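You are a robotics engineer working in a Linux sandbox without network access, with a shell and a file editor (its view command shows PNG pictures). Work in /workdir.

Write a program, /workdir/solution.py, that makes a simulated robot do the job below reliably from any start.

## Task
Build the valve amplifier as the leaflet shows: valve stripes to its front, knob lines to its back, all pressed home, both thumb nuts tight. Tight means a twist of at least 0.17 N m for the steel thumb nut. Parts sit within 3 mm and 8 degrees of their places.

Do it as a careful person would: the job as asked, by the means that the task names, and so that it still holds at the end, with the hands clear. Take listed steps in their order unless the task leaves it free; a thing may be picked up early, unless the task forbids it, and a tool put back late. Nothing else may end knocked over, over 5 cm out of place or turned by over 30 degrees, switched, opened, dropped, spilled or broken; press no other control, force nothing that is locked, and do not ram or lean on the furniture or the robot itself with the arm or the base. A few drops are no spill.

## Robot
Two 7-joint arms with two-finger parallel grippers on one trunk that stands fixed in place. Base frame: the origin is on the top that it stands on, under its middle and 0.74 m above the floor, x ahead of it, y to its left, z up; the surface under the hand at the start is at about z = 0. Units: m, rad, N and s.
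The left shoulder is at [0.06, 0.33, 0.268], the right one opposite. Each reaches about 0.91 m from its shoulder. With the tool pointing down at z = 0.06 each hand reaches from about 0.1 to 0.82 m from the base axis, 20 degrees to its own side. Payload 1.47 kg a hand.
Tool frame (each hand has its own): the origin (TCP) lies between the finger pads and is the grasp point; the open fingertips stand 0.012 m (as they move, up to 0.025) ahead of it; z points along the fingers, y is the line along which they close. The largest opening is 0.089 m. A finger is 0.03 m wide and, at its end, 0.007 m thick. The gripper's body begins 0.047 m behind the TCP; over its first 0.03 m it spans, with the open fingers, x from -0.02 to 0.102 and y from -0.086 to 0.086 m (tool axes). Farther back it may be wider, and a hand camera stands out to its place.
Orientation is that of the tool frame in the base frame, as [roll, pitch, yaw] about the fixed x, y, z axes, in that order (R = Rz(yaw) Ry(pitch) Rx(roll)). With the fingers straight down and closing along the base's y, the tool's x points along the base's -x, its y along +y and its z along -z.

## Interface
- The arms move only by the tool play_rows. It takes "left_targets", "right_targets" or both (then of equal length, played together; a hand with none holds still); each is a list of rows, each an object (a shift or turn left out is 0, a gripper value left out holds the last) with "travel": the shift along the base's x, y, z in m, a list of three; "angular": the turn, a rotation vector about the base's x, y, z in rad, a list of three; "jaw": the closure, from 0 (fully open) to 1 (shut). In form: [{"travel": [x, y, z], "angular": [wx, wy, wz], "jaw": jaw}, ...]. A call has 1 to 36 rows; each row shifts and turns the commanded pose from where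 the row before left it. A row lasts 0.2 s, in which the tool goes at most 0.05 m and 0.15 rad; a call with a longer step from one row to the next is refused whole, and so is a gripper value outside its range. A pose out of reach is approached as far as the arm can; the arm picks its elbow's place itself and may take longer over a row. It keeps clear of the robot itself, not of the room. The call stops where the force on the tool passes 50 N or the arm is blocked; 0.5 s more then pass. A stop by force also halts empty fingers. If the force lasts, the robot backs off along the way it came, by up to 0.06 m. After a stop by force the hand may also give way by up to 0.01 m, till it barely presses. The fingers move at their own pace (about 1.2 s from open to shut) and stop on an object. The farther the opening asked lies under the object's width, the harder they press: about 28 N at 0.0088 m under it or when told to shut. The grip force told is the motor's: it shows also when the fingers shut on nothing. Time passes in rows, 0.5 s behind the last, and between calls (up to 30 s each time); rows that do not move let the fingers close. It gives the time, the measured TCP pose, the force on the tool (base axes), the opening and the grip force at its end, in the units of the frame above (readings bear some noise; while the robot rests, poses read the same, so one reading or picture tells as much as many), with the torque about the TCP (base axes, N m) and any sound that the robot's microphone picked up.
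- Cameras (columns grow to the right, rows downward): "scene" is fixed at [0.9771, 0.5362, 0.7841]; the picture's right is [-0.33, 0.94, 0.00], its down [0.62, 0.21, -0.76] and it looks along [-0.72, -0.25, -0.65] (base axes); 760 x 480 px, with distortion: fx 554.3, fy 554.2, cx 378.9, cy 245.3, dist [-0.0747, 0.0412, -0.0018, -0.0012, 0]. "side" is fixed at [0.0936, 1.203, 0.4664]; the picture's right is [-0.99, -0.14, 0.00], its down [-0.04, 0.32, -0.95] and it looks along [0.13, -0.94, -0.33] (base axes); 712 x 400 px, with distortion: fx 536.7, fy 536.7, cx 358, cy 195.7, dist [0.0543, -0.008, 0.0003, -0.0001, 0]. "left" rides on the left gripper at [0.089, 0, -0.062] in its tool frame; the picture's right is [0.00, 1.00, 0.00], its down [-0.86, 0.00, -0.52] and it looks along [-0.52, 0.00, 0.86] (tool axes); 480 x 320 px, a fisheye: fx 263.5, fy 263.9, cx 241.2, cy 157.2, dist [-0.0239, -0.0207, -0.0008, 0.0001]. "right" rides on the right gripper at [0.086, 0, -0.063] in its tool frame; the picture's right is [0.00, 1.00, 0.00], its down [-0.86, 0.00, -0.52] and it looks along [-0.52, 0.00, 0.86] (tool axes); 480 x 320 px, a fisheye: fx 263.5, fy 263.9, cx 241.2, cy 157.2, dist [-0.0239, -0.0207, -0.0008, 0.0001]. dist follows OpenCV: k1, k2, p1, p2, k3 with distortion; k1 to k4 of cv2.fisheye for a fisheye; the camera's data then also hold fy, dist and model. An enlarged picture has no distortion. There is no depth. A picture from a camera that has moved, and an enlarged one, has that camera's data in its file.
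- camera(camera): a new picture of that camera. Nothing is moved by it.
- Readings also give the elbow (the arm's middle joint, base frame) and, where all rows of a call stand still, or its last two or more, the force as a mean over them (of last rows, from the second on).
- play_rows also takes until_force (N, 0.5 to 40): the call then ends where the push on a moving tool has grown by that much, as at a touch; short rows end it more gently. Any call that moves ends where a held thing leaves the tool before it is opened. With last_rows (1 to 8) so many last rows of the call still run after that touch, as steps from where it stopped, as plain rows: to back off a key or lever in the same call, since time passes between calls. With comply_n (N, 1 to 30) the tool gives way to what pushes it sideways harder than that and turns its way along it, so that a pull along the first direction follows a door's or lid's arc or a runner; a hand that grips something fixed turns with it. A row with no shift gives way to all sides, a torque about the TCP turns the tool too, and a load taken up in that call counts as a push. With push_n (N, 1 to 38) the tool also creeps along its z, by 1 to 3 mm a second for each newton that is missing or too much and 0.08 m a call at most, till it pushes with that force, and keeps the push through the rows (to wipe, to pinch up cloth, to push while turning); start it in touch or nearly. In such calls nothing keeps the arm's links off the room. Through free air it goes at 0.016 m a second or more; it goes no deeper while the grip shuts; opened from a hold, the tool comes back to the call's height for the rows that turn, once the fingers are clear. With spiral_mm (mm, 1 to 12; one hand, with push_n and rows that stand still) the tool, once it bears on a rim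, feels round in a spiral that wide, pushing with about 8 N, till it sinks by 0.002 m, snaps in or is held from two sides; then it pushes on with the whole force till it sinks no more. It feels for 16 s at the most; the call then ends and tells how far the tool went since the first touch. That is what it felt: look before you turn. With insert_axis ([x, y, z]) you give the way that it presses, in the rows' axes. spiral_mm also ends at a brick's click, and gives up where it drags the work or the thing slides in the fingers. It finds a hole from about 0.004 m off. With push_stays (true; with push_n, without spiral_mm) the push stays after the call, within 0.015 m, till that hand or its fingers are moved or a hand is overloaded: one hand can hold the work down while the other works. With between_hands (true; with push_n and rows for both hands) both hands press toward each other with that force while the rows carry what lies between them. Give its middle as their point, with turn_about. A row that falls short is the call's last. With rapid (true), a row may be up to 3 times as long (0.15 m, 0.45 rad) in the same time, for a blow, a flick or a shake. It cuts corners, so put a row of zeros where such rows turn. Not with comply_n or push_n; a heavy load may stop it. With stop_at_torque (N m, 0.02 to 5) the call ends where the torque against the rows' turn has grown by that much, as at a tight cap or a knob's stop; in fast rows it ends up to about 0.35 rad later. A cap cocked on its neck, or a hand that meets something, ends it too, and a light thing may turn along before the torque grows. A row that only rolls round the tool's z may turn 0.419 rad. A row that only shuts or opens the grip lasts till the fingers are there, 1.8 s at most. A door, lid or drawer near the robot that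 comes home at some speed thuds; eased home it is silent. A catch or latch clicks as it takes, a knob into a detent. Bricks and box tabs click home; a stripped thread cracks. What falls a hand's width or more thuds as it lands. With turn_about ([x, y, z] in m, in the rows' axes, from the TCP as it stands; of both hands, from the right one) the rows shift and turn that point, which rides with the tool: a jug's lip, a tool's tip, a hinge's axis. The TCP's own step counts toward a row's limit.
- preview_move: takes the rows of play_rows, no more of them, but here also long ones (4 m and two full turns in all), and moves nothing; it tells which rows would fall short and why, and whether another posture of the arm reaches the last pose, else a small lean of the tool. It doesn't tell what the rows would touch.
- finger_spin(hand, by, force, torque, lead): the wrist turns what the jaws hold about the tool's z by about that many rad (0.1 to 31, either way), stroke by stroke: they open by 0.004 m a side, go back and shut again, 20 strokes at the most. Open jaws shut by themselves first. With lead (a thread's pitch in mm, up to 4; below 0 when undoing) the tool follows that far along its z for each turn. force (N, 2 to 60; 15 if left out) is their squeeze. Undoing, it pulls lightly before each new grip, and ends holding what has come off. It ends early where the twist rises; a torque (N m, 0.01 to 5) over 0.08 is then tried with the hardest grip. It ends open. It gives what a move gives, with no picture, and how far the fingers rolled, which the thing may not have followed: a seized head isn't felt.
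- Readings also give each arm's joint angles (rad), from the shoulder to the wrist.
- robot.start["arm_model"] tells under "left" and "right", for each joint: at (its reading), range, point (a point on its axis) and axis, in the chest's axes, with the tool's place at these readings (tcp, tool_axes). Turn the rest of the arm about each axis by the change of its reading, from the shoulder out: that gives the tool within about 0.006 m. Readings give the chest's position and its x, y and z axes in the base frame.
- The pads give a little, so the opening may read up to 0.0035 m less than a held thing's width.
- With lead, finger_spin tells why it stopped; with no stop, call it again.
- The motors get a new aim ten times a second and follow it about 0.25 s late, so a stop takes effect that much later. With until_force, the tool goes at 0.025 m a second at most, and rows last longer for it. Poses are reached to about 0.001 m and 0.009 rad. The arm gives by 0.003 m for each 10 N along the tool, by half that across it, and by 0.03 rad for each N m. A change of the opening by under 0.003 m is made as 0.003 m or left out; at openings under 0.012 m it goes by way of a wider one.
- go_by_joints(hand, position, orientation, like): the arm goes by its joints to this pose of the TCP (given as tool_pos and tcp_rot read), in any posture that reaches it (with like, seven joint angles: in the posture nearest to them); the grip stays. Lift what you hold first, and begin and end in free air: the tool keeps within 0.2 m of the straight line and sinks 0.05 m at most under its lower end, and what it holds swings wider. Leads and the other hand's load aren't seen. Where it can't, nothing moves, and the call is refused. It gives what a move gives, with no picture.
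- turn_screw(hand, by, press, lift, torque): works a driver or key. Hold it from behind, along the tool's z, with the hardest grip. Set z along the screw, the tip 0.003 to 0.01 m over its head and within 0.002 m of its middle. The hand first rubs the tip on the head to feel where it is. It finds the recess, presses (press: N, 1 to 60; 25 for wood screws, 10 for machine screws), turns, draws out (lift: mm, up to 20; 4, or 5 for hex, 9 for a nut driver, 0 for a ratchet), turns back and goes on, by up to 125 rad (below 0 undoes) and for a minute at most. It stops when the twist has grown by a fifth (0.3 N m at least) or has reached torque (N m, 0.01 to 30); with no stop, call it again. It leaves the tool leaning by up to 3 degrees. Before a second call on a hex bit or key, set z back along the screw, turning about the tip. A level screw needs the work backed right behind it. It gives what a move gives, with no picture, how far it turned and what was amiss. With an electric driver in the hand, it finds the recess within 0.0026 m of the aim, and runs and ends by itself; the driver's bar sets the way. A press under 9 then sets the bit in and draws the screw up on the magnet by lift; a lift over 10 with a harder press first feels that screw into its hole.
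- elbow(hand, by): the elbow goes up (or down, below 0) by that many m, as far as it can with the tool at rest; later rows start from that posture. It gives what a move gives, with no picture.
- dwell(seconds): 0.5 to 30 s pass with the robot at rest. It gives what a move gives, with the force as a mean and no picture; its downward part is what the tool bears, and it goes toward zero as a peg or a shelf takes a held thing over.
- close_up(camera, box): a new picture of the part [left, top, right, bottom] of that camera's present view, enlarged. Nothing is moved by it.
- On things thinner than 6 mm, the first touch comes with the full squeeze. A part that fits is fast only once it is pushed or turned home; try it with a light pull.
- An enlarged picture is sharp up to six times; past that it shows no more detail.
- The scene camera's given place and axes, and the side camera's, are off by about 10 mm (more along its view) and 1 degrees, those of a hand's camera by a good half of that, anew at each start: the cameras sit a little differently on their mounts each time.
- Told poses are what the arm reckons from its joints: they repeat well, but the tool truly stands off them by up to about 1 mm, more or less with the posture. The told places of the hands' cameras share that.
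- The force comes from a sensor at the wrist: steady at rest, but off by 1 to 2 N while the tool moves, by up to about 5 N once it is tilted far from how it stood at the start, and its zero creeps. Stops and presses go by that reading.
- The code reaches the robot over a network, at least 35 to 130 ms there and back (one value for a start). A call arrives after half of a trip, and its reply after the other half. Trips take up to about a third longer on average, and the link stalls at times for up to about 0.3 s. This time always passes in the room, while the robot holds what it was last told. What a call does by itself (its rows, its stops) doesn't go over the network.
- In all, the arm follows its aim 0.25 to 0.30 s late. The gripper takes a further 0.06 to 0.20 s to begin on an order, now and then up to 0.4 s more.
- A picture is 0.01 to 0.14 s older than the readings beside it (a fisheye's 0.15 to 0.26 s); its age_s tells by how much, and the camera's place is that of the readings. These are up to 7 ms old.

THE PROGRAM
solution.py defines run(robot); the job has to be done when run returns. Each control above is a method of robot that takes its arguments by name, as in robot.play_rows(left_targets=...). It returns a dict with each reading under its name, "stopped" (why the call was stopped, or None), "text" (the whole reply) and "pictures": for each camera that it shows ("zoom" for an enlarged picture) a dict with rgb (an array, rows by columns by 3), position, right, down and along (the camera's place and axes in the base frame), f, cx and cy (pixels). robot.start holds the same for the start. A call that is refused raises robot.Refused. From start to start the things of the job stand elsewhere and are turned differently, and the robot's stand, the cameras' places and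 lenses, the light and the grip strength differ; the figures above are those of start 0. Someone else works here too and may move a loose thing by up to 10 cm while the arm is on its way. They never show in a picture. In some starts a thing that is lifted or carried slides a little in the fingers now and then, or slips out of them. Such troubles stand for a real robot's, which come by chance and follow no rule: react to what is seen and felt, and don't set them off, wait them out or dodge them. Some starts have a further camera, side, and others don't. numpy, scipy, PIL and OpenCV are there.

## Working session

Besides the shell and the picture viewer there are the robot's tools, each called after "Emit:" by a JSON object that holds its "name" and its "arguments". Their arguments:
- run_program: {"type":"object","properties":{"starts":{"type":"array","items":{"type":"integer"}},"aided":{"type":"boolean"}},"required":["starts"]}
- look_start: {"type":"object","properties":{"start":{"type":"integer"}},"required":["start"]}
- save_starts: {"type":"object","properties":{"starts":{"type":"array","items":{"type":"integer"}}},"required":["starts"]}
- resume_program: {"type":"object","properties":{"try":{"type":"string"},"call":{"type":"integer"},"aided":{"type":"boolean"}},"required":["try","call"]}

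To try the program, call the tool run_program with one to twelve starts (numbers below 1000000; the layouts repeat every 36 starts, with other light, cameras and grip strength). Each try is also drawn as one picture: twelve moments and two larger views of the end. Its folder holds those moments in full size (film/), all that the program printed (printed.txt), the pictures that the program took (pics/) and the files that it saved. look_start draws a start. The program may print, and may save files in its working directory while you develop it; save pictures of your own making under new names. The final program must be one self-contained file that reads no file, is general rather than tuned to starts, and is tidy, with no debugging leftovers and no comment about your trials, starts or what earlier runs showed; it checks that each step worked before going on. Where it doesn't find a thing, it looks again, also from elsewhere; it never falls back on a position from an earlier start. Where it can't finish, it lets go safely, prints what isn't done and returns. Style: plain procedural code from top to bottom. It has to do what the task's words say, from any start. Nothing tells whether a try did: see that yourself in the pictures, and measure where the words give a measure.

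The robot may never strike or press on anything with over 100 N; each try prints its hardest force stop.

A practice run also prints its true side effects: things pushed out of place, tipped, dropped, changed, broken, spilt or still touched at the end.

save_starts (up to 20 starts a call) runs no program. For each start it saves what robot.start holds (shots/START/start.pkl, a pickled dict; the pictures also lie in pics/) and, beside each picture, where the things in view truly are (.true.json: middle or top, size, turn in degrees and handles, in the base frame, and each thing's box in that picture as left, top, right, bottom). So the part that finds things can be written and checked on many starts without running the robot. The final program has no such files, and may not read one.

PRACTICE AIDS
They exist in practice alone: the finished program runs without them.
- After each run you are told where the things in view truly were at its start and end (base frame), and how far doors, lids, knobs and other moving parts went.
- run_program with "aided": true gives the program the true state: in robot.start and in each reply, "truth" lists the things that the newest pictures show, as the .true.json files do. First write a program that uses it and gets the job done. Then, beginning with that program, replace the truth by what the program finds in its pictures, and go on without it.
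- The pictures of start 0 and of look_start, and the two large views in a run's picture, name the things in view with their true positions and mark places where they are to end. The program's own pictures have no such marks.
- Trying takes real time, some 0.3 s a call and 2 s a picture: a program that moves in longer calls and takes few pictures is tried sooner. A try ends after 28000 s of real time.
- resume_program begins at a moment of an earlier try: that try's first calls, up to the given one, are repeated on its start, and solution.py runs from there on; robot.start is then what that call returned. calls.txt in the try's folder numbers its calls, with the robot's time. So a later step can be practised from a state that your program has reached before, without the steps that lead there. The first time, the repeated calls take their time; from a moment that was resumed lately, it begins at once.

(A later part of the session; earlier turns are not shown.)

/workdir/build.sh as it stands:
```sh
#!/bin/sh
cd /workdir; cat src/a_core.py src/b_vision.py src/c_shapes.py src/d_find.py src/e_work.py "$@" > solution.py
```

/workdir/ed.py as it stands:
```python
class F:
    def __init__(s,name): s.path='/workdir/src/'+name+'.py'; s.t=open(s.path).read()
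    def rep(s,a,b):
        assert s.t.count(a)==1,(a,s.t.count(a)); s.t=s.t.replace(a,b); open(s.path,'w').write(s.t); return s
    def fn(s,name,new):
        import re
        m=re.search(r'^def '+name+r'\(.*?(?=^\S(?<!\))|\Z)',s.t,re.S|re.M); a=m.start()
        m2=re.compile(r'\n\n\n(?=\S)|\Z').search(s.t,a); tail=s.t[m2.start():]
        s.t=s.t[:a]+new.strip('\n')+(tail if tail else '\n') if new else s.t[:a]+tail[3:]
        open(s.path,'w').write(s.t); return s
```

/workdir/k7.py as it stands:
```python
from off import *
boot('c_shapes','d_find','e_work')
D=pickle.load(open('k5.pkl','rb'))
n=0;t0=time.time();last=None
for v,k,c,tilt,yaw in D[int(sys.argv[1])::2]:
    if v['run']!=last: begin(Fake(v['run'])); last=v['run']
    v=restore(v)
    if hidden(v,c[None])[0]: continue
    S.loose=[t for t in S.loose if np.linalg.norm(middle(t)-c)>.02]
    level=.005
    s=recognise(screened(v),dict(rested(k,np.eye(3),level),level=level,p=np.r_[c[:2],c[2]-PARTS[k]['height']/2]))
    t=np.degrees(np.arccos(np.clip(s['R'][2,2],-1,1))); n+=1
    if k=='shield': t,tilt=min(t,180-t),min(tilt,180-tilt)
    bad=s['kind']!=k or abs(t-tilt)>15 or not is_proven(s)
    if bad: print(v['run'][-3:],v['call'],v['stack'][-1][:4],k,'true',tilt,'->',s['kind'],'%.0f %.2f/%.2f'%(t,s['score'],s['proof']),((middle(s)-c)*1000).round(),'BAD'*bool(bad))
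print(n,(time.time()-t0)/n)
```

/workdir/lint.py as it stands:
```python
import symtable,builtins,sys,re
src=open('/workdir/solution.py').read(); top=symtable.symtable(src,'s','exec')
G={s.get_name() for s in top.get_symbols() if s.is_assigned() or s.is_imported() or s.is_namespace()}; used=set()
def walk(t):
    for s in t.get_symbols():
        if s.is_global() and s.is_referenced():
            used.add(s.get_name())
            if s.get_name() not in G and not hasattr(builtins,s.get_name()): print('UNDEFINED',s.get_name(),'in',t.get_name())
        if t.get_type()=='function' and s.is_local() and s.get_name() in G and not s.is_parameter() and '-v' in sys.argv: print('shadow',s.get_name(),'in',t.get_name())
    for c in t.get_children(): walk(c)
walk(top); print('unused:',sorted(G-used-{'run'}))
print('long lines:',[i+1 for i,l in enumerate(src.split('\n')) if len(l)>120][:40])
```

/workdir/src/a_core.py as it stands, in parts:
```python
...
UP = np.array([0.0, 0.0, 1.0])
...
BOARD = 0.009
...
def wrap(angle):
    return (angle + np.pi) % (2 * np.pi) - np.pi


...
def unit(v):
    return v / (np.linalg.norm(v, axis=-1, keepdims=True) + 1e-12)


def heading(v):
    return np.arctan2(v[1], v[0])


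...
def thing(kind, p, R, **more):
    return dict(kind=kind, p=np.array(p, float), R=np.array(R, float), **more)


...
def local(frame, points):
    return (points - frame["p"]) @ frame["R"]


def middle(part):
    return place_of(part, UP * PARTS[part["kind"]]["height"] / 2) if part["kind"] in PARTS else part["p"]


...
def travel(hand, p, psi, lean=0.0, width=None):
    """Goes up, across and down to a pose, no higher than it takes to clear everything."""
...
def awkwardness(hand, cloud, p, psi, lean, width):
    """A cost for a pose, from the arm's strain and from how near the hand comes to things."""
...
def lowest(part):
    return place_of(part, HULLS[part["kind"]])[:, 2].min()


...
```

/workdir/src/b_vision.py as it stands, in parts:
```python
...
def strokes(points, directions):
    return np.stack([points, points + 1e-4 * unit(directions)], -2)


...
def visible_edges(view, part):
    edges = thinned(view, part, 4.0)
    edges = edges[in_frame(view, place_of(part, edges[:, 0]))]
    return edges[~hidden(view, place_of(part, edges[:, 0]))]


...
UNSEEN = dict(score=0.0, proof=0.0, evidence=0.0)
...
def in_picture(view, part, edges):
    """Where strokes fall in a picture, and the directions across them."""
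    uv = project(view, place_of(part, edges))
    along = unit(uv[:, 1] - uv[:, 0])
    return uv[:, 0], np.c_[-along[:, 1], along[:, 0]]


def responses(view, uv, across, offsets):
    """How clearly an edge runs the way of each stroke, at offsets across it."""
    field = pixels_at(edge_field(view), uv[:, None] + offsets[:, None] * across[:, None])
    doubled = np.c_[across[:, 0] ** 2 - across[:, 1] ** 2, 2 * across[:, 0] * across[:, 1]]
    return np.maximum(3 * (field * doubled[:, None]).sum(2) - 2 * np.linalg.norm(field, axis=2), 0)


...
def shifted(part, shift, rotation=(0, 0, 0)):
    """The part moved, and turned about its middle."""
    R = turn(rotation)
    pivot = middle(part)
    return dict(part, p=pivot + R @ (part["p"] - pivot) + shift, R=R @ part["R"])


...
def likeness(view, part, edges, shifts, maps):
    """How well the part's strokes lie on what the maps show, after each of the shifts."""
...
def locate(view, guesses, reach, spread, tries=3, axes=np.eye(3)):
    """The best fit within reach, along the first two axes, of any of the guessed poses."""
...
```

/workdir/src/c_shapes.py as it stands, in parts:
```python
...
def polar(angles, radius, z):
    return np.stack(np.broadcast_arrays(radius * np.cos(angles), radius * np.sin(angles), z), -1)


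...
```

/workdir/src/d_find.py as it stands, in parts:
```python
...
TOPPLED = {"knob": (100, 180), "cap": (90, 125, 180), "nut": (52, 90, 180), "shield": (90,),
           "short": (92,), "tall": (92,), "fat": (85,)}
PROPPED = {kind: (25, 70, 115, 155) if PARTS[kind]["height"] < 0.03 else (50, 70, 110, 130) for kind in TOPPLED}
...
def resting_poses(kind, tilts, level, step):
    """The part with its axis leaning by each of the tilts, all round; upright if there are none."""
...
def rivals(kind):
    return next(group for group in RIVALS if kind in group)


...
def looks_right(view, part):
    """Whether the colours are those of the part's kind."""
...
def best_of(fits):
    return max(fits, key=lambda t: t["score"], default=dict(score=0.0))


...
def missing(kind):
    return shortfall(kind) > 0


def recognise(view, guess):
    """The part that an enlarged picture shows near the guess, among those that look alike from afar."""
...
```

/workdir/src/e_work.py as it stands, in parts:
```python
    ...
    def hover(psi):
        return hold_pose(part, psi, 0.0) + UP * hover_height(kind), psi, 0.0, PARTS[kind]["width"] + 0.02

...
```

```bash
cd /workdir && export OMP_NUM_THREADS=1 && python - <<'E'
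from ed import F
F('c_shapes').rep('''def tint(view,''','''def lacks_knurls(view, nut):
    """Whether a nut's rim faces the camera and yet shows no ridges."""
    eye = local(nut, view["at"])
    spots = polar(heading(eye) + np.linspace(-1, 1, 40)[:, None], 0.0122, np.array([0.008, 0.011, 0.014]))
    ridges = responses(view, *in_picture(view, nut, strokes(spots.reshape(-1, 3), UP)), np.array([-1.0, 0.0, 1.0]))
    return abs(unit(eye)[2]) < 0.55 and ridges.max(1).mean() < 0.18


def tint(view,''')
f=F('d_find')
f.rep('''    "nut": ([(0.006, 0.016, 0.012, 1), (0.017, 0.017, 0.005, 1)], (0.88, 0.65, 0.45), (1.35, 1.15, 9.0)),''',
'''    "nut": ([(0.006, 0.016, 0.012, 1), (0.004, 0.017, 0.005, 1)], (0.88, 0.65, 0.45), (1.35, 1.15, 9.0)),''')
f.rep('''        if abs(lowest(seen) - level) > 0.01 or not looks_right(view, seen):
''','''        if abs(lowest(seen) - level) > 0.01 or not looks_right(view, seen) or kind == "nut" and lacks_knurls(view, seen):
''')
E
(python k7.py 0 > o0.txt & python k7.py 1 > o1.txt; wait); cat o0.txt o1.txt
```

```text
177 242 exam nut true 50 -> nut 118 0.39/0.26 [-1.  5.  8.] BAD
234 422 look short true 93 -> short 70 0.44/0.24 [1. 2. 7.] BAD
237 505 look short true 93 -> short 94 0.56/0.20 [ 0. -1. -2.] BAD
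93 1.3868337805553148
177 145 look nut true 157 -> nut 174 0.38/0.35 [ 3. -2. -1.] BAD
237 589 exam shield true 90 -> shield 87 0.45/0.12 [ 2.  2. -4.] BAD
237 595 exam cap true 180 -> knob 95 0.50/0.04 [ 1. -4.  3.] BAD
87 1.4431639813828743
```

```bash
cd /workdir && ./build.sh && python lint.py && awk 'length>120 {print FILENAME":"FNR": "$0}' src/[a-e]_*.py
```

```text
unused: ['lathe', 'millimetres']
long lines: [931, 1383, 1388, 1391, 1522]
src/b_vision.py:310:     scores = np.concatenate([likeness(view, guess, visible_edges(view, guess)[:120], shifts, maps) for guess in guesses])
src/d_find.py:292:         if abs(lowest(seen) - level) > 0.01 or not looks_right(view, seen) or kind == "nut" and lacks_knurls(view, seen):
src/d_find.py:297:     cup = locate(view, [in_line(thing("cup", UP * BOARD, np.eye(3)), UP * 0.02)], 0.018, [0.003, 0.003, 0.0015, 0, 0, 0])
src/d_find.py:300:         fits += [sighting(kind, PROPPED[kind]) for kind in rivals(guess["kind"]) if kind == guess["kind"] or missing(kind)]
src/e_work.py:59:               key=lambda psi: awkwardness(hand, cloud, *hover(psi)) - 4 * min(abs(wrap(psi - np.array(tried))).min(), 2.1))
```

```bash
cd /workdir && python - <<'E'
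from ed import F
F('b_vision').rep('''    scores = np.concatenate([likeness(view, guess, visible_edges(view, guess)[:120], shifts, maps) for guess in guesses])
''','''    scores = np.hstack([likeness(view, guess, visible_edges(view, guess)[:120], shifts, maps) for guess in guesses])
''')
F('d_find').fn('recognise','''def recognise(view, guess):
    """The part that an enlarged picture shows near the guess, among those that look alike from afar."""
    level, ray, kinds = guess["level"], middle(guess) - view["at"], rivals(guess["kind"])
    likely = [kind for kind in kinds if kind == guess["kind"] or missing(kind)]

    def in_line(shape, point):
        return shifted(shape, (view["at"] + ray * (point - view["at"])[2] / ray[2]) * [1, 1, 0])

    def sighting(kind, tilts):
        guesses = [in_line(shape, middle(shape)) for shape in resting_poses(kind, tilts, level, 15)]
        seen = locate(view, guesses, 0.018, [0.003, 0.003, 0.0015] + [0.15 * bool(tilts)] * 3, 10 if tilts else 3)
        if abs(lowest(seen) - level) > 0.01 or not looks_right(view, seen):
            return dict(seen, **UNSEEN)
        if kind == "nut" and lacks_knurls(view, seen):
            return dict(seen, **UNSEEN)
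        odds = (1.0 if kind in likely else 0.65) * (1.5 if abs(seen["R"][2, 2]) > 0.97 else 1.0)
        return dict(seen, level=level, evidence=seen["evidence"] * odds)

    cup = in_line(thing("cup", UP * BOARD, np.eye(3)), UP * 0.02)
    cup = locate(view, [cup], 0.018, [0.003, 0.003, 0.0015, 0, 0, 0])
    fits = [sighting(kind, tilts) for kind in kinds for tilts in ((), TOPPLED[kind])]
    if 0.25 < best_of(fits)["score"] < 0.5:
        fits += [sighting(kind, PROPPED[kind]) for kind in likely]
    return max(fits + [dict(cup, proof=0.0, evidence=1.5 * cup["evidence"])], key=lambda t: t["evidence"])
''')
F('e_work').rep('''    psi = min(np.radians(np.arange(0, 360, 10)),
              key=lambda psi: awkwardness(hand, cloud, *hover(psi)) - 4 * min(abs(wrap(psi - np.array(tried))).min(), 2.1))
    travel(hand, *hover(psi))
''','''    def cost(psi):
        return awkwardness(hand, cloud, *hover(psi)) - 4 * min(abs(wrap(psi - np.array(tried))).min(), 2.1)

    travel(hand, *hover(min(np.radians(np.arange(0, 360, 10)), key=cost)))
''')
E
./build.sh && python lint.py && cp -r src old/src_027 && cat mock.py | head -60
```

```text
unused: ['lathe', 'millimetres']
long lines: []
"""kinematic mock with truth perception: exercises the flow's logic and the planners"""
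from off import *
import json
boot('c_shapes','d_find','e_work')
def layout(s):
    T={}
    for f in glob.glob(f'shots/{s}/pics/*.true.json'):
        d=json.load(open(f)); d=d if isinstance(d,list) else d.get('things') or d.get('truth')
        for t in true_things(d): T[t['kind'],tuple(t['p'].round(2))]=t
    return list(T.values())
class Mock(Fake):
    def __init__(s): s.start=start(RUNS[0]); s.now=dict(s.start); s.t=0
    def put(s,h,p,R):
        s.now=dict(s.now,text='heard: snap' if s.snap else '',stopped=s.stop); s.now[h+'_tool_pos']=list(p); s.now[h+'_tcp_rot']=Rotation.from_matrix(R).as_euler('xyz')
        psi=heading(R[:,1])+np.pi/2; lean=np.arctan2(R[:,2]@compass(psi),-R[2,2]); q,ok=posture(h,p,psi,lean); s.now[h+'_joint angles']=list(q)

        return s.now
    def go_by_joints(s,hand,position,orientation,like): s.snap=s.stop=None; s.t+=4; return s.put(hand,np.array(position),Rotation.from_euler('xyz',orientation).as_matrix())
    def finger_spin(s,**k): return dict(stopped='torque',text='')
    def play_rows(s,**k):
        h='left' if 'left_targets' in k else 'right'; p,R=S.aim[h]; s.snap='push_n' in k; s.stop=None; rows=k[h+'_targets']; s.t+=.5+.2*len(rows); assert 1<=len(rows)<=36; json.dumps(k)
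        for r in rows:
            assert np.linalg.norm(r.get('travel',0))<=.05 and np.linalg.norm(r.get('angular',0))<=.15
            p,R=p+r.get('travel',0.),turn(r.get('angular',np.zeros(3)))@R
            if 'jaw' in r: s.now[h+'_gripper_width']=(1-r['jaw'])*OPEN if r['jaw']<1 else s.w if s.kind else 0
        if 'until_force' in k and S.held[h]: p=p+UP*(.008 if s.caller()=='lower_onto' else .006); s.stop='touch'
        return s.put(h,p,R)
    def caller(s):
        import traceback; return traceback.extract_stack()[-6].name
def zoom(*a): return dict(screens=[],at=np.array([0,0,1.]))
screened=lambda v,*a:v
def examine(h,p): S.robot.kind=p['kind']
_take=take
def take(h,part,p,psi,lean,w): S.robot.w=w; return _take(h,part,p,psi,lean,w)
read_mark=lambda v,p,*a:(p,1.)
inspect_load=lambda *a:1.
recheck_chassis=lambda *a:S.chassis
aim_at_stud=lambda *a:None
track=locate=lambda v,p,*a:dict(p[0] if isinstance(p,list) else p,score=1.)
triangulated=lambda v,p:p
close_look=zoom
find_cups=lambda *a:None
def search_for(k): print('search',k)
def say(name,fmt):
    f=globals()[name]
    def w(*a):
        t=time.time(); r=f(*a); fmt(r,time.time()-t,*a); return r
    globals()[name]=w
def setup(s):
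    R=Mock(); R.kind=None; begin(R); T=layout(s)
    S.chassis=[t for t in T if t['kind']=='chassis'][0]; S.leaflet=([t for t in T if t['kind']=='leaflet']+[None])[0]; S.loose=[t for t in T if t['kind'] in PARTS]
    if s==24:
        t=[t for t in S.loose if t['tilt']>30][0]; t.update(shifted(t,0,UP*(np.radians(164)-heading(t['R'][:,2]))))
    S.cups=[thing('cup',{16:[.215,.545,.01],24:[.365,.495,.01]}[s],np.eye(3))] if s in (16,24) else []
    S.calibrated=[h for h in HANDS if apart(S.chassis['p'],S.shoulder[h])<.66]; return R
if __name__=='__main__':
  say('take',lambda r,t,h,part,p,psi,lean,w:print(f"{h[0]}:{part['kind']} {np.degrees(wrist_turn(h,p,psi)):.0f}/{lean:.2f}",end=' '))
  say('lower_onto',lambda r,t,h,seat:print(f"-> {np.degrees(wrist_turn(h,S.aim[h][0],attitude(h)[0])):.0f} c{awkwardness(h,obstacles(),S.aim[h][0],*attitude(h),opening(h)+.008):.1f} |",end=' '))
  say('choose_toppled_hold',lambda r,t,p:print(f"\n  HOLD lean {r[2]} w {r[3]['width']} mid {middle(r[3]).round(3)} stand {release_pose(r[3], np.zeros(3), 0.)[3]:.1f} {t:.1f}s",end=' '))
  say('put_down',lambda r,t,h:print(f"PUT {S.loose[-1]['p'].round(2)} {np.degrees(wrist_turn(h,S.aim[h][0],attitude(h)[0])):.0f}/{attitude(h)[1]:.2f} {t:.1f}s"))
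```

Emit:
{"name": "run_program", "arguments": {"starts": [247,248,249,250,251,252,253,254,255,256,257,258]}}

```text
start 247: the program ran to its end; ended at 1014 s after 398 calls; force stops 0; side effects: none; picture: runs/027_start247/film.png
truly, at the start (base frame, m): amplifier chassis middle [0.273, 0.209, 0.085], turned -92.0 degrees; valve shield middle [0.424, 0.297, 0.033], turned -43.0 degrees; valve shield middle [0.434, 0.102, 0.033], turned -178.0 degrees; valve guard middle [0.32, -0.165, 0.031], turned 0.0 degrees; short valve middle [0.215, 0.455, 0.047], turned -65.0 degrees; short valve middle [0.29, 0.545, 0.047], turned -120.0 degrees; tall valve middle [0.215, 0.545, 0.055], turned -80.0 degrees; tall valve middle [0.36, 0.5, 0.055], turned -105.0 degrees; fat valve middle [0.29, 0.455, 0.058], turned -55.0 degrees; cream knob middle [0.22, -0.03, 0.018], turned -60.0 degrees; cream knob middle [0.22, -0.09, 0.018], turned -110.0 degrees; cream knob middle [0.3, -0.03, 0.018], turned -130.0 degrees; red lamp cap middle [0.3, -0.09, 0.018], turned -90.0 degrees; steel thumb nut middle [0.429, -0.015, 0.018], turned 89.0 degrees; steel thumb nut middle [0.42, -0.09, 0.018], turned -90.0 degrees; valve board middle [0.32, 0.5, 0.011], turned -90.0 degrees
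truly, at the end (base frame, m): amplifier chassis middle [0.273, 0.209, 0.085], turned -92.0 degrees; valve shield middle [0.277, 0.313, 0.085], turned 27.0 degrees; valve shield middle [0.276, 0.261, 0.085], turned -159.0 degrees; valve guard middle [0.274, 0.209, 0.161], turned 88.0 degrees; short valve middle [0.276, 0.313, 0.09], turned -90.0 degrees; short valve middle [0.275, 0.261, 0.09], turned -90.0 degrees; tall valve middle [0.271, 0.157, 0.098], turned -93.0 degrees; tall valve middle [0.273, 0.209, 0.098], turned -93.0 degrees; fat valve middle [0.27, 0.105, 0.101], turned -93.0 degrees; cream knob middle [0.213, 0.263, 0.064], turned -90.0 degrees; cream knob middle [0.211, 0.21, 0.064], turned -92.0 degrees; cream knob middle [0.214, 0.316, 0.064], turned -92.0 degrees; red lamp cap middle [0.209, 0.133, 0.064], turned -77.0 degrees; steel thumb nut middle [0.278, 0.354, 0.166], turned 114.0 degrees; steel thumb nut middle [0.269, 0.064, 0.166], turned -114.0 degrees; yellow synth plug middle [0.27, 0.726, 0.007], turned -90.0 degrees
lamp cap: the left hand fell short
The amplifier is built.

start 248: the program ran to its end; ended at 947 s after 370 calls; force stops 0; side effects: none; picture: runs/027_start248/film.png
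truly, at the start (base frame, m): amplifier chassis middle [0.297, 0.19, 0.085], turned -87.0 degrees; valve shield middle [0.413, 0.572, 0.042], turned -124.0 degrees; valve shield middle [0.435, 0.406, 0.042], turned 24.0 degrees; valve guard middle [0.316, -0.166, 0.031], turned 4.0 degrees; short valve middle [0.211, 0.45, 0.047], turned -66.0 degrees; short valve middle [0.288, 0.539, 0.047], turned -121.0 degrees; tall valve middle [0.213, 0.54, 0.055], turned -81.0 degrees; tall valve middle [0.357, 0.493, 0.055], turned -106.0 degrees; fat valve middle [0.286, 0.449, 0.058], turned -56.0 degrees; cream knob middle [0.206, -0.039, 0.018], turned -56.0 degrees; cream knob middle [0.225, -0.112, 0.018], turned -106.0 degrees; cream knob middle [0.286, -0.033, 0.018], turned -126.0 degrees; red lamp cap middle [0.29, -0.093, 0.018], turned -86.0 degrees; steel thumb nut middle [0.406, -0.024, 0.018], turned -86.0 degrees; steel thumb nut middle [0.431, -0.096, 0.018], turned -180.0 degrees; knob board middle [0.311, -0.106, 0.013], turned -86.0 degrees
truly, at the end (base frame, m): amplifier chassis middle [0.297, 0.19, 0.085], turned -87.0 degrees; valve shield middle [0.294, 0.241, 0.085], turned -174.0 degrees; valve shield middle [0.293, 0.293, 0.085], turned 4.0 degrees; valve guard middle [0.297, 0.189, 0.161], turned 93.0 degrees; short valve middle [0.292, 0.294, 0.09], turned -88.0 degrees; short valve middle [0.294, 0.242, 0.09], turned -87.0 degrees; tall valve middle [0.299, 0.138, 0.098], turned -88.0 degrees; tall valve middle [0.297, 0.19, 0.098], turned -87.0 degrees; fat valve middle [0.302, 0.086, 0.101], turned -87.0 degrees; cream knob middle [0.233, 0.239, 0.064], turned -88.0 degrees; cream knob middle [0.235, 0.186, 0.064], turned -87.0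 degrees; cream knob middle [0.23, 0.292, 0.064], turned -88.0 degrees; red lamp cap middle [0.239, 0.109, 0.064], turned -75.0 degrees; steel thumb nut middle [0.29, 0.335, 0.166], turned -62.0 degrees; steel thumb nut middle [0.304, 0.045, 0.166], turned 157.0 degrees; yellow synth plug middle [0.27, 0.726, 0.007], turned -90.0 degrees
The amplifier is built.

start 249: the program ran to its end; ended at 984 s after 372 calls; force stops 0; side effects: none; picture: runs/027_start249/film.png
truly, at the start (base frame, m): amplifier chassis middle [0.306, 0.203, 0.085], turned -75.0 degrees; valve shield middle [0.38, 0.435, 0.042], turned -117.0 degrees; valve shield middle [0.542, 0.468, 0.033], turned -77.0 degrees; valve guard middle [0.32, -0.165, 0.031], turned 0.0 degrees; short valve middle [0.208, 0.465, 0.047], turned -66.0 degrees; short valve middle [0.284, 0.553, 0.047], turned -121.0 degrees; tall valve middle [0.209, 0.555, 0.055], turned -81.0 degrees; tall valve middle [0.354, 0.507, 0.055], turned -106.0 degrees; fat valve middle [0.283, 0.463, 0.058], turned -56.0 degrees; cream knob middle [0.22, -0.03, 0.018], turned -60.0 degrees; cream knob middle [0.22, -0.09, 0.018], turned -110.0 degrees; cream knob middle [0.3, -0.03, 0.018], turned -130.0 degrees; red lamp cap middle [0.3, -0.09, 0.018], turned -90.0 degrees; steel thumb nut middle [0.435, -0.036, 0.018], turned -100.0 degrees; steel thumb nut middle [0.42, -0.09, 0.018], turned -90.0 degrees; amplifier leaflet middle [0.597, 0.204, 0.133], turned -85.0 degrees
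truly, at the end (base frame, m): amplifier chassis middle [0.306, 0.203, 0.085], turned -75.0 degrees; valve shield middle [0.28, 0.303, 0.085], turned -147.0 degrees; valve shield middle [0.291, 0.253, 0.085], turned -107.0 degrees; valve guard middle [0.306, 0.203, 0.161], turned 105.0 degrees; short valve middle [0.279, 0.303, 0.09], turned -75.0 degrees; short valve middle [0.292, 0.253, 0.09], turned -72.0 degrees; tall valve middle [0.319, 0.153, 0.098], turned -75.0 degrees; tall valve middle [0.306, 0.203, 0.098], turned -75.0 degrees; fat valve middle [0.333, 0.102, 0.101], turned -75.0 degrees; cream knob middle [0.232, 0.237, 0.064], turned -75.0 degrees; cream knob middle [0.246, 0.186, 0.064], turned -75.0 degrees; cream knob middle [0.218, 0.288, 0.064], turned -75.0 degrees; red lamp cap middle [0.266, 0.111, 0.064], turned -80.0 degrees; steel thumb nut middle [0.268, 0.343, 0.166], turned -62.0 degrees; steel thumb nut middle [0.343, 0.063, 0.166], turned -97.0 degrees; yellow synth plug middle [0.27, 0.726, 0.007], turned -90.0 degrees
The amplifier is built.

start 250: the program ran to its end; ended at 1157 s after 444 calls; force stops 0; side effects: none; picture: runs/027_start250/film.png
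truly, at the start (base frame, m): amplifier chassis middle [0.259, 0.195, 0.085], turned -91.0 degrees; valve shield middle [0.446, 0.458, 0.042], turned 45.0 degrees; valve shield middle [0.466, 0.345, 0.019], turned 4.0 degrees; valve guard middle [0.32, -0.165, 0.031], turned 0.0 degrees; short valve middle [0.21, 0.441, 0.047], turned -66.0 degrees; short valve middle [0.286, 0.531, 0.047], turned -121.0 degrees; tall valve middle [0.211, 0.531, 0.055], turned -81.0 degrees; tall valve middle [0.355, 0.485, 0.055], turned -106.0 degrees; fat valve middle [0.285, 0.441, 0.058], turned -56.0 degrees; cream knob middle [0.239, -0.033, 0.018], turned 137.0 degrees; cream knob middle [0.22, -0.09, 0.018], turned -110.0 degrees; cream knob middle [0.3, -0.03, 0.018], turned -130.0 degrees; red lamp cap middle [0.3, -0.09, 0.018], turned -90.0 degrees; steel thumb nut middle [0.436, -0.031, 0.018], turned 37.0 degrees; steel thumb nut middle [0.42, -0.09, 0.018], turned -90.0 degrees; knob board middle [0.32, -0.105, 0.013], turned -90.0 degrees
truly, at the end (base frame, m): amplifier chassis middle [0.259, 0.195, 0.085], turned -91.0 degrees; valve shield middle [0.26, 0.299, 0.085], turned 15.0 degrees; valve shield middle [0.259, 0.247, 0.085], turned -66.0 degrees; valve guard middle [0.26, 0.195, 0.161], turned 90.0 degrees; short valve middle [0.26, 0.299, 0.09], turned -92.0 degrees; short valve middle [0.259, 0.247, 0.09], turned -91.0 degrees; tall valve middle [0.258, 0.143, 0.098], turned -90.0 degrees; tall valve middle [0.259, 0.195, 0.098], turned -90.0 degrees; fat valve middle [0.258, 0.091, 0.101], turned -91.0 degrees; cream knob middle [0.197, 0.248, 0.064], turned -90.0 degrees; cream knob middle [0.197, 0.195, 0.064], turned -90.0 degrees; cream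 knob middle [0.198, 0.301, 0.064], turned -91.0 degrees; red lamp cap middle [0.196, 0.118, 0.064], turned -92.0 degrees; steel thumb nut middle [0.26, 0.34, 0.166], turned 59.0 degrees; steel thumb nut middle [0.257, 0.05, 0.166], turned -123.0 degrees; red synth plug middle [0.27, 0.655, 0.007], turned -90.0 degrees
The amplifier is built.

start 251: the program ran to its end; ended at 1167 s after 456 calls; force stops 0; side effects: none; picture: runs/027_start251/film.png
truly, at the start (base frame, m): amplifier chassis middle [0.268, 0.187, 0.085], turned -88.0 degrees; valve shield middle [0.335, 0.667, 0.023], turned 178.0 degrees; valve shield middle [0.458, 0.297, 0.033], turned 173.0 degrees; valve guard middle [0.32, -0.165, 0.031], turned 0.0 degrees; short valve middle [0.215, 0.455, 0.047], turned -65.0 degrees; short valve middle [0.29, 0.545, 0.047], turned -120.0 degrees; tall valve middle [0.215, 0.545, 0.055], turned -80.0 degrees; tall valve middle [0.36, 0.5, 0.055], turned -105.0 degrees; fat valve middle [0.29, 0.455, 0.058], turned -55.0 degrees; cream knob middle [0.204, -0.043, 0.018], turned -72.0 degrees; cream knob middle [0.22, -0.09, 0.018], turned -110.0 degrees; cream knob middle [0.3, -0.03, 0.018], turned -130.0 degrees; red lamp cap middle [0.3, -0.09, 0.018], turned -90.0 degrees; steel thumb nut middle [0.42, -0.03, 0.018], turned -90.0 degrees; steel thumb nut middle [0.42, -0.09, 0.018], turned -90.0 degrees; amplifier leaflet middle [0.608, 0.225, 0.133], turned -87.0 degrees
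truly, at the end (base frame, m): amplifier chassis middle [0.269, 0.187, 0.085], turned -88.0 degrees; valve shield middle [0.267, 0.238, 0.085], turned -66.0 degrees; valve shield middle [0.266, 0.29, 0.085], turned 26.0 degrees; valve guard middle [0.269, 0.187, 0.161], turned 92.0 degrees; short valve middle [0.266, 0.291, 0.09], turned -88.0 degrees; short valve middle [0.267, 0.239, 0.09], turned -88.0 degrees; tall valve middle [0.27, 0.135, 0.098], turned -89.0 degrees; tall valve middle [0.269, 0.187, 0.098], turned -88.0 degrees; fat valve middle [0.271, 0.083, 0.101], turned -89.0 degrees; cream knob middle [0.205, 0.237, 0.064], turned -87.0 degrees; cream knob middle [0.207, 0.184, 0.064], turned -89.0 degrees; cream knob middle [0.204, 0.29, 0.064], turned -88.0 degrees; red lamp cap middle [0.208, 0.107, 0.065], turned -90.0 degrees; steel thumb nut middle [0.265, 0.332, 0.166], turned -63.0 degrees; steel thumb nut middle [0.272, 0.042, 0.166], turned -113.0 degrees; yellow synth plug middle [0.27, 0.726, 0.007], turned -90.0 degrees
first shield: the left hand could not go on: stopped in row 9 (left hand): the held thing left the tool; the commanded pose is now the measured one
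The amplifier is built.

start 252: the program ran to its end; ended at 1103 s after 437 calls; force stops 0; side effects: none; picture: runs/027_start252/film.png
truly, at the start (base frame, m): amplifier chassis middle [0.275, 0.218, 0.085], turned -88.0 degrees; valve shield middle [0.424, 0.598, 0.042], turned -110.0 degrees; valve shield middle [0.427, 0.25, 0.033], turned 56.0 degrees; valve guard middle [0.32, -0.165, 0.031], turned 0.0 degrees; short valve middle [0.209, 0.458, 0.047], turned -64.0 degrees; short valve middle [0.282, 0.549, 0.047], turned -119.0 degrees; tall valve middle [0.207, 0.548, 0.055], turned -79.0 degrees; tall valve middle [0.353, 0.506, 0.055], turned -104.0 degrees; fat valve middle [0.284, 0.459, 0.058], turned -54.0 degrees; cream knob middle [0.22, -0.03, 0.018], turned -60.0 degrees; cream knob middle [0.22, -0.09, 0.018], turned -110.0 degrees; cream knob middle [0.3, -0.03, 0.018], turned -130.0 degrees; red lamp cap middle [0.3, -0.09, 0.018], turned -90.0 degrees; steel thumb nut middle [0.42, -0.03, 0.018], turned -90.0 degrees; steel thumb nut middle [0.42, -0.09, 0.018], turned -90.0 degrees; amplifier leaflet middle [0.603, 0.205, 0.133], turned -94.0 degrees
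truly, at the end (base frame, m): amplifier chassis middle [0.275, 0.218, 0.085], turned -88.0 degrees; valve shield middle [0.272, 0.322, 0.085], turned -152.0 degrees; valve shield middle [0.272, 0.271, 0.085], turned -155.0 degrees; valve guard middle [0.276, 0.217, 0.161], turned 92.0 degrees; short valve middle [0.27, 0.322, 0.09], turned -89.0 degrees; short valve middle [0.273, 0.27, 0.09], turned -87.0 degrees; tall valve middle [0.277, 0.166, 0.098], turned -88.0 degrees; tall valve middle [0.275, 0.218, 0.098], turned -88.0 degrees; fat valve middle [0.279, 0.114, 0.101], turned -88.0 degrees; cream knob middle [0.211, 0.268, 0.064], turned -87.0 degrees; cream knob middle [0.213, 0.215, 0.064], turned -87.0 degrees; cream knob middle [0.208, 0.321, 0.064], turned -88.0 degrees; red lamp cap middle [0.216, 0.137, 0.065], turned -75.0 degrees; steel thumb nut middle [0.269, 0.363, 0.166], turned -66.0 degrees; steel thumb nut middle [0.281, 0.073, 0.166], turned -112.0 degrees; yellow synth plug middle [0.27, 0.727, 0.007], turned -90.0 degrees
VOLUME knob: the fingers missed the knob
VOLUME knob: the knob is not where it was
first shield: the left hand could not go on: stopped in row 8 (left hand): the held thing left the tool; the commanded pose is now the measured one
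The amplifier is built.

start 253: the program ran to its end; ended at 983 s after 397 calls; force stops 0; side effects: none; picture: runs/027_start253/film.png
truly, at the start (base frame, m): amplifier chassis middle [0.279, 0.208, 0.085], turned -100.0 degrees; valve shield middle [0.392, 0.591, 0.042], turned -49.0 degrees; valve shield middle [0.533, 0.504, 0.033], turned 15.0 degrees; valve guard middle [0.32, -0.165, 0.031], turned 0.0 degrees; short valve middle [0.215, 0.455, 0.047], turned -65.0 degrees; short valve middle [0.29, 0.545, 0.047], turned -120.0 degrees; tall valve middle [0.215, 0.545, 0.055], turned -80.0 degrees; tall valve middle [0.36, 0.5, 0.055], turned -105.0 degrees; fat valve middle [0.29, 0.455, 0.058], turned -55.0 degrees; cream knob middle [0.22, -0.03, 0.018], turned -60.0 degrees; cream knob middle [0.22, -0.09, 0.018], turned -110.0 degrees; cream knob middle [0.3, -0.03, 0.018], turned -130.0 degrees; red lamp cap middle [0.3, -0.09, 0.018], turned -90.0 degrees; steel thumb nut middle [0.42, -0.03, 0.018], turned -90.0 degrees; steel thumb nut middle [0.42, -0.09, 0.018], turned -90.0 degrees; valve board middle [0.32, 0.5, 0.011], turned -90.0 degrees
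truly, at the end (base frame, m): amplifier chassis middle [0.279, 0.208, 0.085], turned -100.0 degrees; valve shield middle [0.297, 0.311, 0.085], turned -89.0 degrees; valve shield middle [0.288, 0.26, 0.085], turned -14.0 degrees; valve guard middle [0.279, 0.208, 0.161], turned 81.0 degrees; short valve middle [0.297, 0.311, 0.09], turned -100.0 degrees; short valve middle [0.288, 0.26, 0.09], turned -97.0 degrees; tall valve middle [0.27, 0.157, 0.098], turned -101.0 degrees; tall valve middle [0.279, 0.208, 0.098], turned -101.0 degrees; fat valve middle [0.262, 0.106, 0.101], turned -99.0 degrees; cream knob middle [0.227, 0.27, 0.064], turned -99.0 degrees; cream knob middle [0.218, 0.218, 0.064], turned -99.0 degrees; cream knob middle [0.236, 0.322, 0.064], turned -100.0 degrees; red lamp cap middle [0.205, 0.142, 0.064], turned -80.0 degrees; steel thumb nut middle [0.304, 0.351, 0.166], turned -61.0 degrees; steel thumb nut middle [0.255, 0.065, 0.166], turned -110.0 degrees; yellow synth plug middle [0.27, 0.727, 0.007], turned -90.0 degrees
first shield: the shield is not where it was
The amplifier is built.

start 254: the program ran to its end; ended at 1048 s after 405 calls; force stops 0; side effects: none; picture: runs/027_start254/film.png
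truly, at the start (base frame, m): amplifier chassis middle [0.304, 0.204, 0.085], turned -91.0 degrees; valve shield middle [0.511, 0.518, 0.019], turned 89.0 degrees; valve shield middle [0.444, 0.326, 0.033], turned -165.0 degrees; valve guard middle [0.315, -0.152, 0.031], turned 2.0 degrees; short valve middle [0.215, 0.455, 0.047], turned -65.0 degrees; short valve middle [0.29, 0.545, 0.047], turned -120.0 degrees; tall valve middle [0.215, 0.545, 0.055], turned -80.0 degrees; tall valve middle [0.36, 0.5, 0.055], turned -105.0 degrees; fat valve middle [0.29, 0.455, 0.058], turned -55.0 degrees; cream knob middle [0.21, -0.021, 0.018], turned -58.0 degrees; cream knob middle [0.208, -0.099, 0.018], turned -152.0 degrees; cream knob middle [0.29, -0.018, 0.018], turned -128.0 degrees; red lamp cap middle [0.292, -0.078, 0.018], turned -88.0 degrees; steel thumb nut middle [0.41, -0.014, 0.018], turned -88.0 degrees; steel thumb nut middle [0.412, -0.074, 0.018], turned -88.0 degrees; amplifier leaflet middle [0.59, 0.21, 0.133], turned -88.0 degrees
truly, at the end (base frame, m): amplifier chassis middle [0.304, 0.204, 0.085], turned -91.0 degrees; valve shield middle [0.305, 0.256, 0.085], turned -17.0 degrees; valve shield middle [0.305, 0.308, 0.085], turned -123.0 degrees; valve guard middle [0.305, 0.204, 0.161], turned 90.0 degrees; short valve middle [0.305, 0.308, 0.09], turned -90.0 degrees; short valve middle [0.304, 0.256, 0.09], turned -90.0 degrees; tall valve middle [0.303, 0.152, 0.098], turned -91.0 degrees; tall valve middle [0.304, 0.204, 0.098], turned -91.0 degrees; fat valve middle [0.303, 0.1, 0.101], turned -90.0 degrees; cream knob middle [0.242, 0.257, 0.064], turned -90.0 degrees; cream knob middle [0.242, 0.204, 0.064], turned -88.0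 degrees; cream knob middle [0.243, 0.31, 0.064], turned -91.0 degrees; red lamp cap middle [0.241, 0.127, 0.064], turned -81.0 degrees; steel thumb nut middle [0.305, 0.349, 0.166], turned -61.0 degrees; steel thumb nut middle [0.303, 0.059, 0.166], turned -108.0 degrees; yellow synth lead middle [0.386, 0.714, 0.002]
The amplifier is built.

start 255: the program ran to its end; ended at 965 s after 377 calls; force stops 0; side effects: none; picture: runs/027_start255/film.png
truly, at the start (base frame, m): amplifier chassis middle [0.314, 0.19, 0.085], turned -81.0 degrees; valve shield middle [0.462, 0.575, 0.042], turned -76.0 degrees; valve shield middle [0.439, 0.427, 0.042], turned -114.0 degrees; valve guard middle [0.37, -0.165, 0.031], turned 0.0 degrees; short valve middle [0.265, 0.455, 0.047], turned -65.0 degrees; short valve middle [0.34, 0.545, 0.047], turned -120.0 degrees; tall valve middle [0.265, 0.545, 0.055], turned -80.0 degrees; tall valve middle [0.41, 0.5, 0.055], turned -105.0 degrees; fat valve middle [0.34, 0.455, 0.058], turned -55.0 degrees; cream knob middle [0.27, -0.03, 0.018], turned -60.0 degrees; cream knob middle [0.252, -0.11, 0.018], turned 14.0 degrees; cream knob middle [0.35, -0.03, 0.018], turned -130.0 degrees; red lamp cap middle [0.35, -0.09, 0.018], turned -90.0 degrees; steel thumb nut middle [0.47, -0.03, 0.018], turned -90.0 degrees; steel thumb nut middle [0.47, -0.09, 0.018], turned -90.0 degrees; knob board middle [0.37, -0.105, 0.013], turned -90.0 degrees
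truly, at the end (base frame, m): amplifier chassis middle [0.314, 0.19, 0.085], turned -81.0 degrees; valve shield middle [0.306, 0.241, 0.085], turned -126.0 degrees; valve shield middle [0.298, 0.292, 0.085], turned -134.0 degrees; valve guard middle [0.313, 0.189, 0.161], turned 98.0 degrees; short valve middle [0.298, 0.293, 0.09], turned -81.0 degrees; short valve middle [0.306, 0.241, 0.09], turned -82.0 degrees; tall valve middle [0.321, 0.139, 0.098], turned -80.0 degrees; tall valve middle [0.314, 0.19, 0.098], turned -82.0 degrees; fat valve middle [0.329, 0.087, 0.101], turned -81.0 degrees; cream knob middle [0.244, 0.232, 0.064], turned -81.0 degrees; cream knob middle [0.252, 0.18, 0.064], turned -82.0 degrees; cream knob middle [0.236, 0.284, 0.064], turned -82.0 degrees; red lamp cap middle [0.264, 0.104, 0.064], turned -84.0 degrees; steel thumb nut middle [0.292, 0.333, 0.166], turned -63.0 degrees; steel thumb nut middle [0.335, 0.047, 0.166], turned -114.0 degrees
The amplifier is built.

start 256: the program ran to its end; ended at 1030 s after 412 calls; force stops 0; side effects: none; picture: runs/027_start256/film.png
truly, at the start (base frame, m): amplifier chassis middle [0.281, 0.214, 0.085], turned -95.0 degrees; valve shield middle [0.387, 0.568, 0.042], turned 88.0 degrees; valve shield middle [0.507, 0.511, 0.019], turned -93.0 degrees; valve guard middle [0.315, -0.169, 0.031], turned 0.0 degrees; short valve middle [0.209, 0.45, 0.047], turned -65.0 degrees; short valve middle [0.285, 0.54, 0.047], turned -120.0 degrees; tall valve middle [0.21, 0.54, 0.055], turned -80.0 degrees; tall valve middle [0.355, 0.495, 0.055], turned -105.0 degrees; fat valve middle [0.284, 0.45, 0.058], turned -55.0 degrees; cream knob middle [0.216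, -0.033, 0.018], turned -60.0 degrees; cream knob middle [0.215, -0.093, 0.018], turned -110.0 degrees; cream knob middle [0.296, -0.033, 0.018], turned -130.0 degrees; red lamp cap middle [0.295, -0.093, 0.018], turned -90.0 degrees; steel thumb nut middle [0.401, -0.019, 0.018], turned -126.0 degrees; steel thumb nut middle [0.399, -0.103, 0.018], turned 4.0 degrees; amplifier leaflet middle [0.596, 0.178, 0.133], turned -92.0 degrees
truly, at the end (base frame, m): amplifier chassis middle [0.281, 0.214, 0.085], turned -95.0 degrees; valve shield middle [0.291, 0.318, 0.085], turned 49.0 degrees; valve shield middle [0.286, 0.266, 0.085], turned 102.0 degrees; valve guard middle [0.281, 0.215, 0.161], turned 85.0 degrees; short valve middle [0.291, 0.318, 0.09], turned -95.0 degrees; short valve middle [0.286, 0.266, 0.09], turned -96.0 degrees; tall valve middle [0.276, 0.163, 0.098], turned -96.0 degrees; tall valve middle [0.281, 0.214, 0.098], turned -96.0 degrees; fat valve middle [0.272, 0.111, 0.101], turned -95.0 degrees; cream knob middle [0.224, 0.272, 0.064], turned -95.0 degrees; cream knob middle [0.219, 0.219, 0.064], turned -93.0 degrees; cream knob middle [0.229, 0.325, 0.064], turned -95.0 degrees; red lamp cap middle [0.212, 0.142, 0.064], turned -82.0 degrees; steel thumb nut middle [0.294, 0.359, 0.166], turned -100.0 degrees; steel thumb nut middle [0.268, 0.07, 0.166], turned -16.0 degrees; yellow synth plug middle [0.27, 0.726, 0.007], turned -90.0 degrees
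The amplifier is built.

start 257: the program ran to its end; ended at 710 s after 382 calls; force stops 0; side effects: none; picture: runs/027_start257/film.png
truly, at the start (base frame, m): amplifier chassis middle [0.331, -0.06, 0.085], turned -80.0 degrees; valve shield middle [0.458, 0.129, 0.02], turned -175.0 degrees; valve shield middle [0.602, 0.374, 0.033], turned 12.0 degrees; valve guard middle [0.367, -0.414, 0.031], turned 1.0 degrees; short valve middle [0.261, 0.22, 0.047], turned -64.0 degrees; short valve middle [0.334, 0.312, 0.047], turned -119.0 degrees; tall valve middle [0.259, 0.31, 0.055], turned -79.0 degrees; tall valve middle [0.405, 0.268, 0.055], turned -104.0 degrees; fat valve middle [0.336, 0.222, 0.058], turned -54.0 degrees; cream knob middle [0.278, -0.293, 0.018], turned -64.0 degrees; cream knob middle [0.283, -0.344, 0.018], turned -156.0 degrees; cream knob middle [0.345, -0.28, 0.018], turned -129.0 degrees; red lamp cap middle [0.346, -0.34, 0.018], turned -89.0 degrees; steel thumb nut middle [0.465, -0.277, 0.018], turned -89.0 degrees; steel thumb nut middle [0.466, -0.337, 0.018], turned -89.0 degrees; amplifier leaflet middle [0.635, -0.026, 0.133], turned -90.0 degrees
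truly, at the end (base frame, m): amplifier chassis middle [0.331, -0.06, 0.085], turned -80.0 degrees; valve shield middle [0.322, -0.009, 0.085], turned 2.0 degrees; valve shield middle [0.314, 0.042, 0.085], turned -36.0 degrees; valve guard middle [0.331, -0.061, 0.161], turned 100.0 degrees; short valve middle [0.313, 0.043, 0.09], turned -81.0 degrees; short valve middle [0.322, -0.009, 0.09], turned -81.0 degrees; tall valve middle [0.339, -0.111, 0.098], turned -81.0 degrees; tall valve middle [0.331, -0.06, 0.098], turned -80.0 degrees; fat valve middle [0.348, -0.163, 0.101], turned -82.0 degrees; cream knob middle [0.261, -0.019, 0.064], turned -81.0 degrees; cream knob middle [0.27, -0.071, 0.064], turned -80.0 degrees; cream knob middle [0.252, 0.033, 0.064], turned -80.0 degrees; red lamp cap middle [0.283, -0.147, 0.064], turned -51.0 degrees; steel thumb nut middle [0.465, -0.277, 0.018], turned -89.0 degrees; steel thumb nut middle [0.466, -0.337, 0.018], turned -89.0 degrees; white synth plug middle [0.32, -0.623, 0.007], turned -90.0 degrees
left thumb nut: there is no room for the right hand
left thumb nut: there is no room for the right hand
left thumb nut: there is no room for the right hand
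left thumb nut: there is no room for the right hand
left thumb nut: there is no room for the right hand
left thumb nut: there is no room for the right hand
left thumb nut: there is no room for the right hand
left thumb nut: there is no room for the right hand
left thumb nut: there is no room for the right hand
left thumb nut: there is no room for the right hand
left thumb nut: there is no room for the right hand
left thumb nut: there is no room for the right hand
left thumb nut: there is no room for the right hand
left thumb nut: there is no room for the right hand
left thumb nut: there is no room for the right hand
left thumb nut: there is no room for the right hand
Stopped: the left thumb nut would not go on
Not done: left thumb nut, right thumb nut

start 258: the program ran to its end; ended at 975 s after 381 calls; force stops 1, the hardest at 50 N; side effects: none; picture: runs/027_start258/film.png
truly, at the start (base frame, m): amplifier chassis middle [0.292, 0.198, 0.085], turned -107.0 degrees; valve shield middle [0.348, 0.624, 0.033], turned -177.0 degrees; valve shield middle [0.492, 0.515, 0.033], turned -46.0 degrees; valve guard middle [0.32, -0.165, 0.031], turned 0.0 degrees; short valve middle [0.215, 0.455, 0.047], turned -65.0 degrees; short valve middle [0.29, 0.545, 0.047], turned -120.0 degrees; tall valve middle [0.215, 0.545, 0.055], turned -80.0 degrees; tall valve middle [0.36, 0.5, 0.055], turned -105.0 degrees; fat valve middle [0.29, 0.455, 0.058], turned -55.0 degrees; cream knob middle [0.206, -0.033, 0.018], turned 67.0 degrees; cream knob middle [0.22, -0.09, 0.018], turned -110.0 degrees; cream knob middle [0.3, -0.03, 0.018], turned -130.0 degrees; red lamp cap middle [0.3, -0.09, 0.018], turned -90.0 degrees; steel thumb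 nut middle [0.42, -0.03, 0.018], turned -90.0 degrees; steel thumb nut middle [0.42, -0.09, 0.018], turned -90.0 degrees; amplifier leaflet middle [0.615, 0.209, 0.133], turned -90.0 degrees
truly, at the end (base frame, m): amplifier chassis middle [0.292, 0.198, 0.085], turned -107.0 degrees; valve shield middle [0.308, 0.246, 0.085], turned 123.0 degrees; valve shield middle [0.324, 0.297, 0.085], turned -76.0 degrees; valve guard middle [0.293, 0.199, 0.161], turned 72.0 degrees; short valve middle [0.323, 0.297, 0.09], turned -108.0 degrees; short valve middle [0.308, 0.248, 0.09], turned -107.0 degrees; tall valve middle [0.277, 0.148, 0.098], turned -109.0 degrees; tall valve middle [0.292, 0.198, 0.098], turned -109.0 degrees; fat valve middle [0.261, 0.099, 0.101], turned -107.0 degrees; cream knob middle [0.249, 0.266, 0.064], turned -107.0 degrees; cream knob middle [0.233, 0.215, 0.064], turned -107.0 degrees; cream knob middle [0.265, 0.317, 0.064], turned -107.0 degrees; red lamp cap middle [0.21, 0.142, 0.064], turned -82.0 degrees; steel thumb nut middle [0.336, 0.336, 0.166], turned -81.0 degrees; steel thumb nut middle [0.249, 0.06, 0.166], turned -162.0 degrees; yellow synth plug middle [0.27, 0.727, 0.007], turned -90.0 degrees
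The amplifier is built.
```

```bash
cd /workdir && ls runs/027_start257 runs/027_start257/pics | head -40 && tail -45 runs/027_start257/calls.txt | cut -c1-220
```

```text
runs/027_start257:
calls.txt
film
film.png
pics
printed.txt
solution.py

runs/027_start257/pics:
000_left.json
000_left.png
000_right.json
000_right.png
000_scene.json
000_scene.png
000_side.json
000_side.png
006_left.json
006_left.png
007_zoom.json
007_zoom.png
008_zoom.json
008_zoom.png
010_left.json
010_left.png
011_zoom.json
011_zoom.png
012_zoom.json
012_zoom.png
015_left.json
015_left.png
016_zoom.json
016_zoom.png
017_zoom.json
017_zoom.png
021_left.json
021_left.png
022_zoom.json
022_zoom.png
023_zoom.json
338 637.2 s play_rows
339 637.2 s close_up
340 639.5 s play_rows
341 641.5 s play_rows
342 642.9 s play_rows
343 643.9 s play_rows
344 644.0 s close_up
345 644.1 s close_up
346 645.5 s play_rows
347 649.4 s go_by_joints
348 651.4 s go_by_joints
349 654.2 s play_rows
350 654.2 s close_up
351 655.8 s play_rows
352 658.8 s play_rows
353 661.1 s play_rows
354 662.1 s play_rows
355 663.1 s play_rows
356 667.9 s play_rows
357 667.9 s close_up
358 668.1 s close_up
359 669.8 s play_rows
360 673.3 s play_rows
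361 674.7 s play_rows
362 675.9 s play_rows
363 676.8 s play_rows
364 676.9 s close_up
365 678.6 s play_rows
366 679.4 s play_rows
367 681.2 s play_rows
368 683.0 s play_rows
369 684.9 s play_rows
370 686.7 s play_rows
371 688.5 s play_rows
372 690.4 s play_rows
373 692.3 s play_rows
374 694.1 s play_rows
375 695.9 s play_rows
376 697.8 s play_rows
377 699.6 s play_rows
378 701.4 s play_rows
379 703.1 s play_rows
380 704.9 s play_rows
381 706.7 s play_rows
382 709.7 s go_by_joints
```

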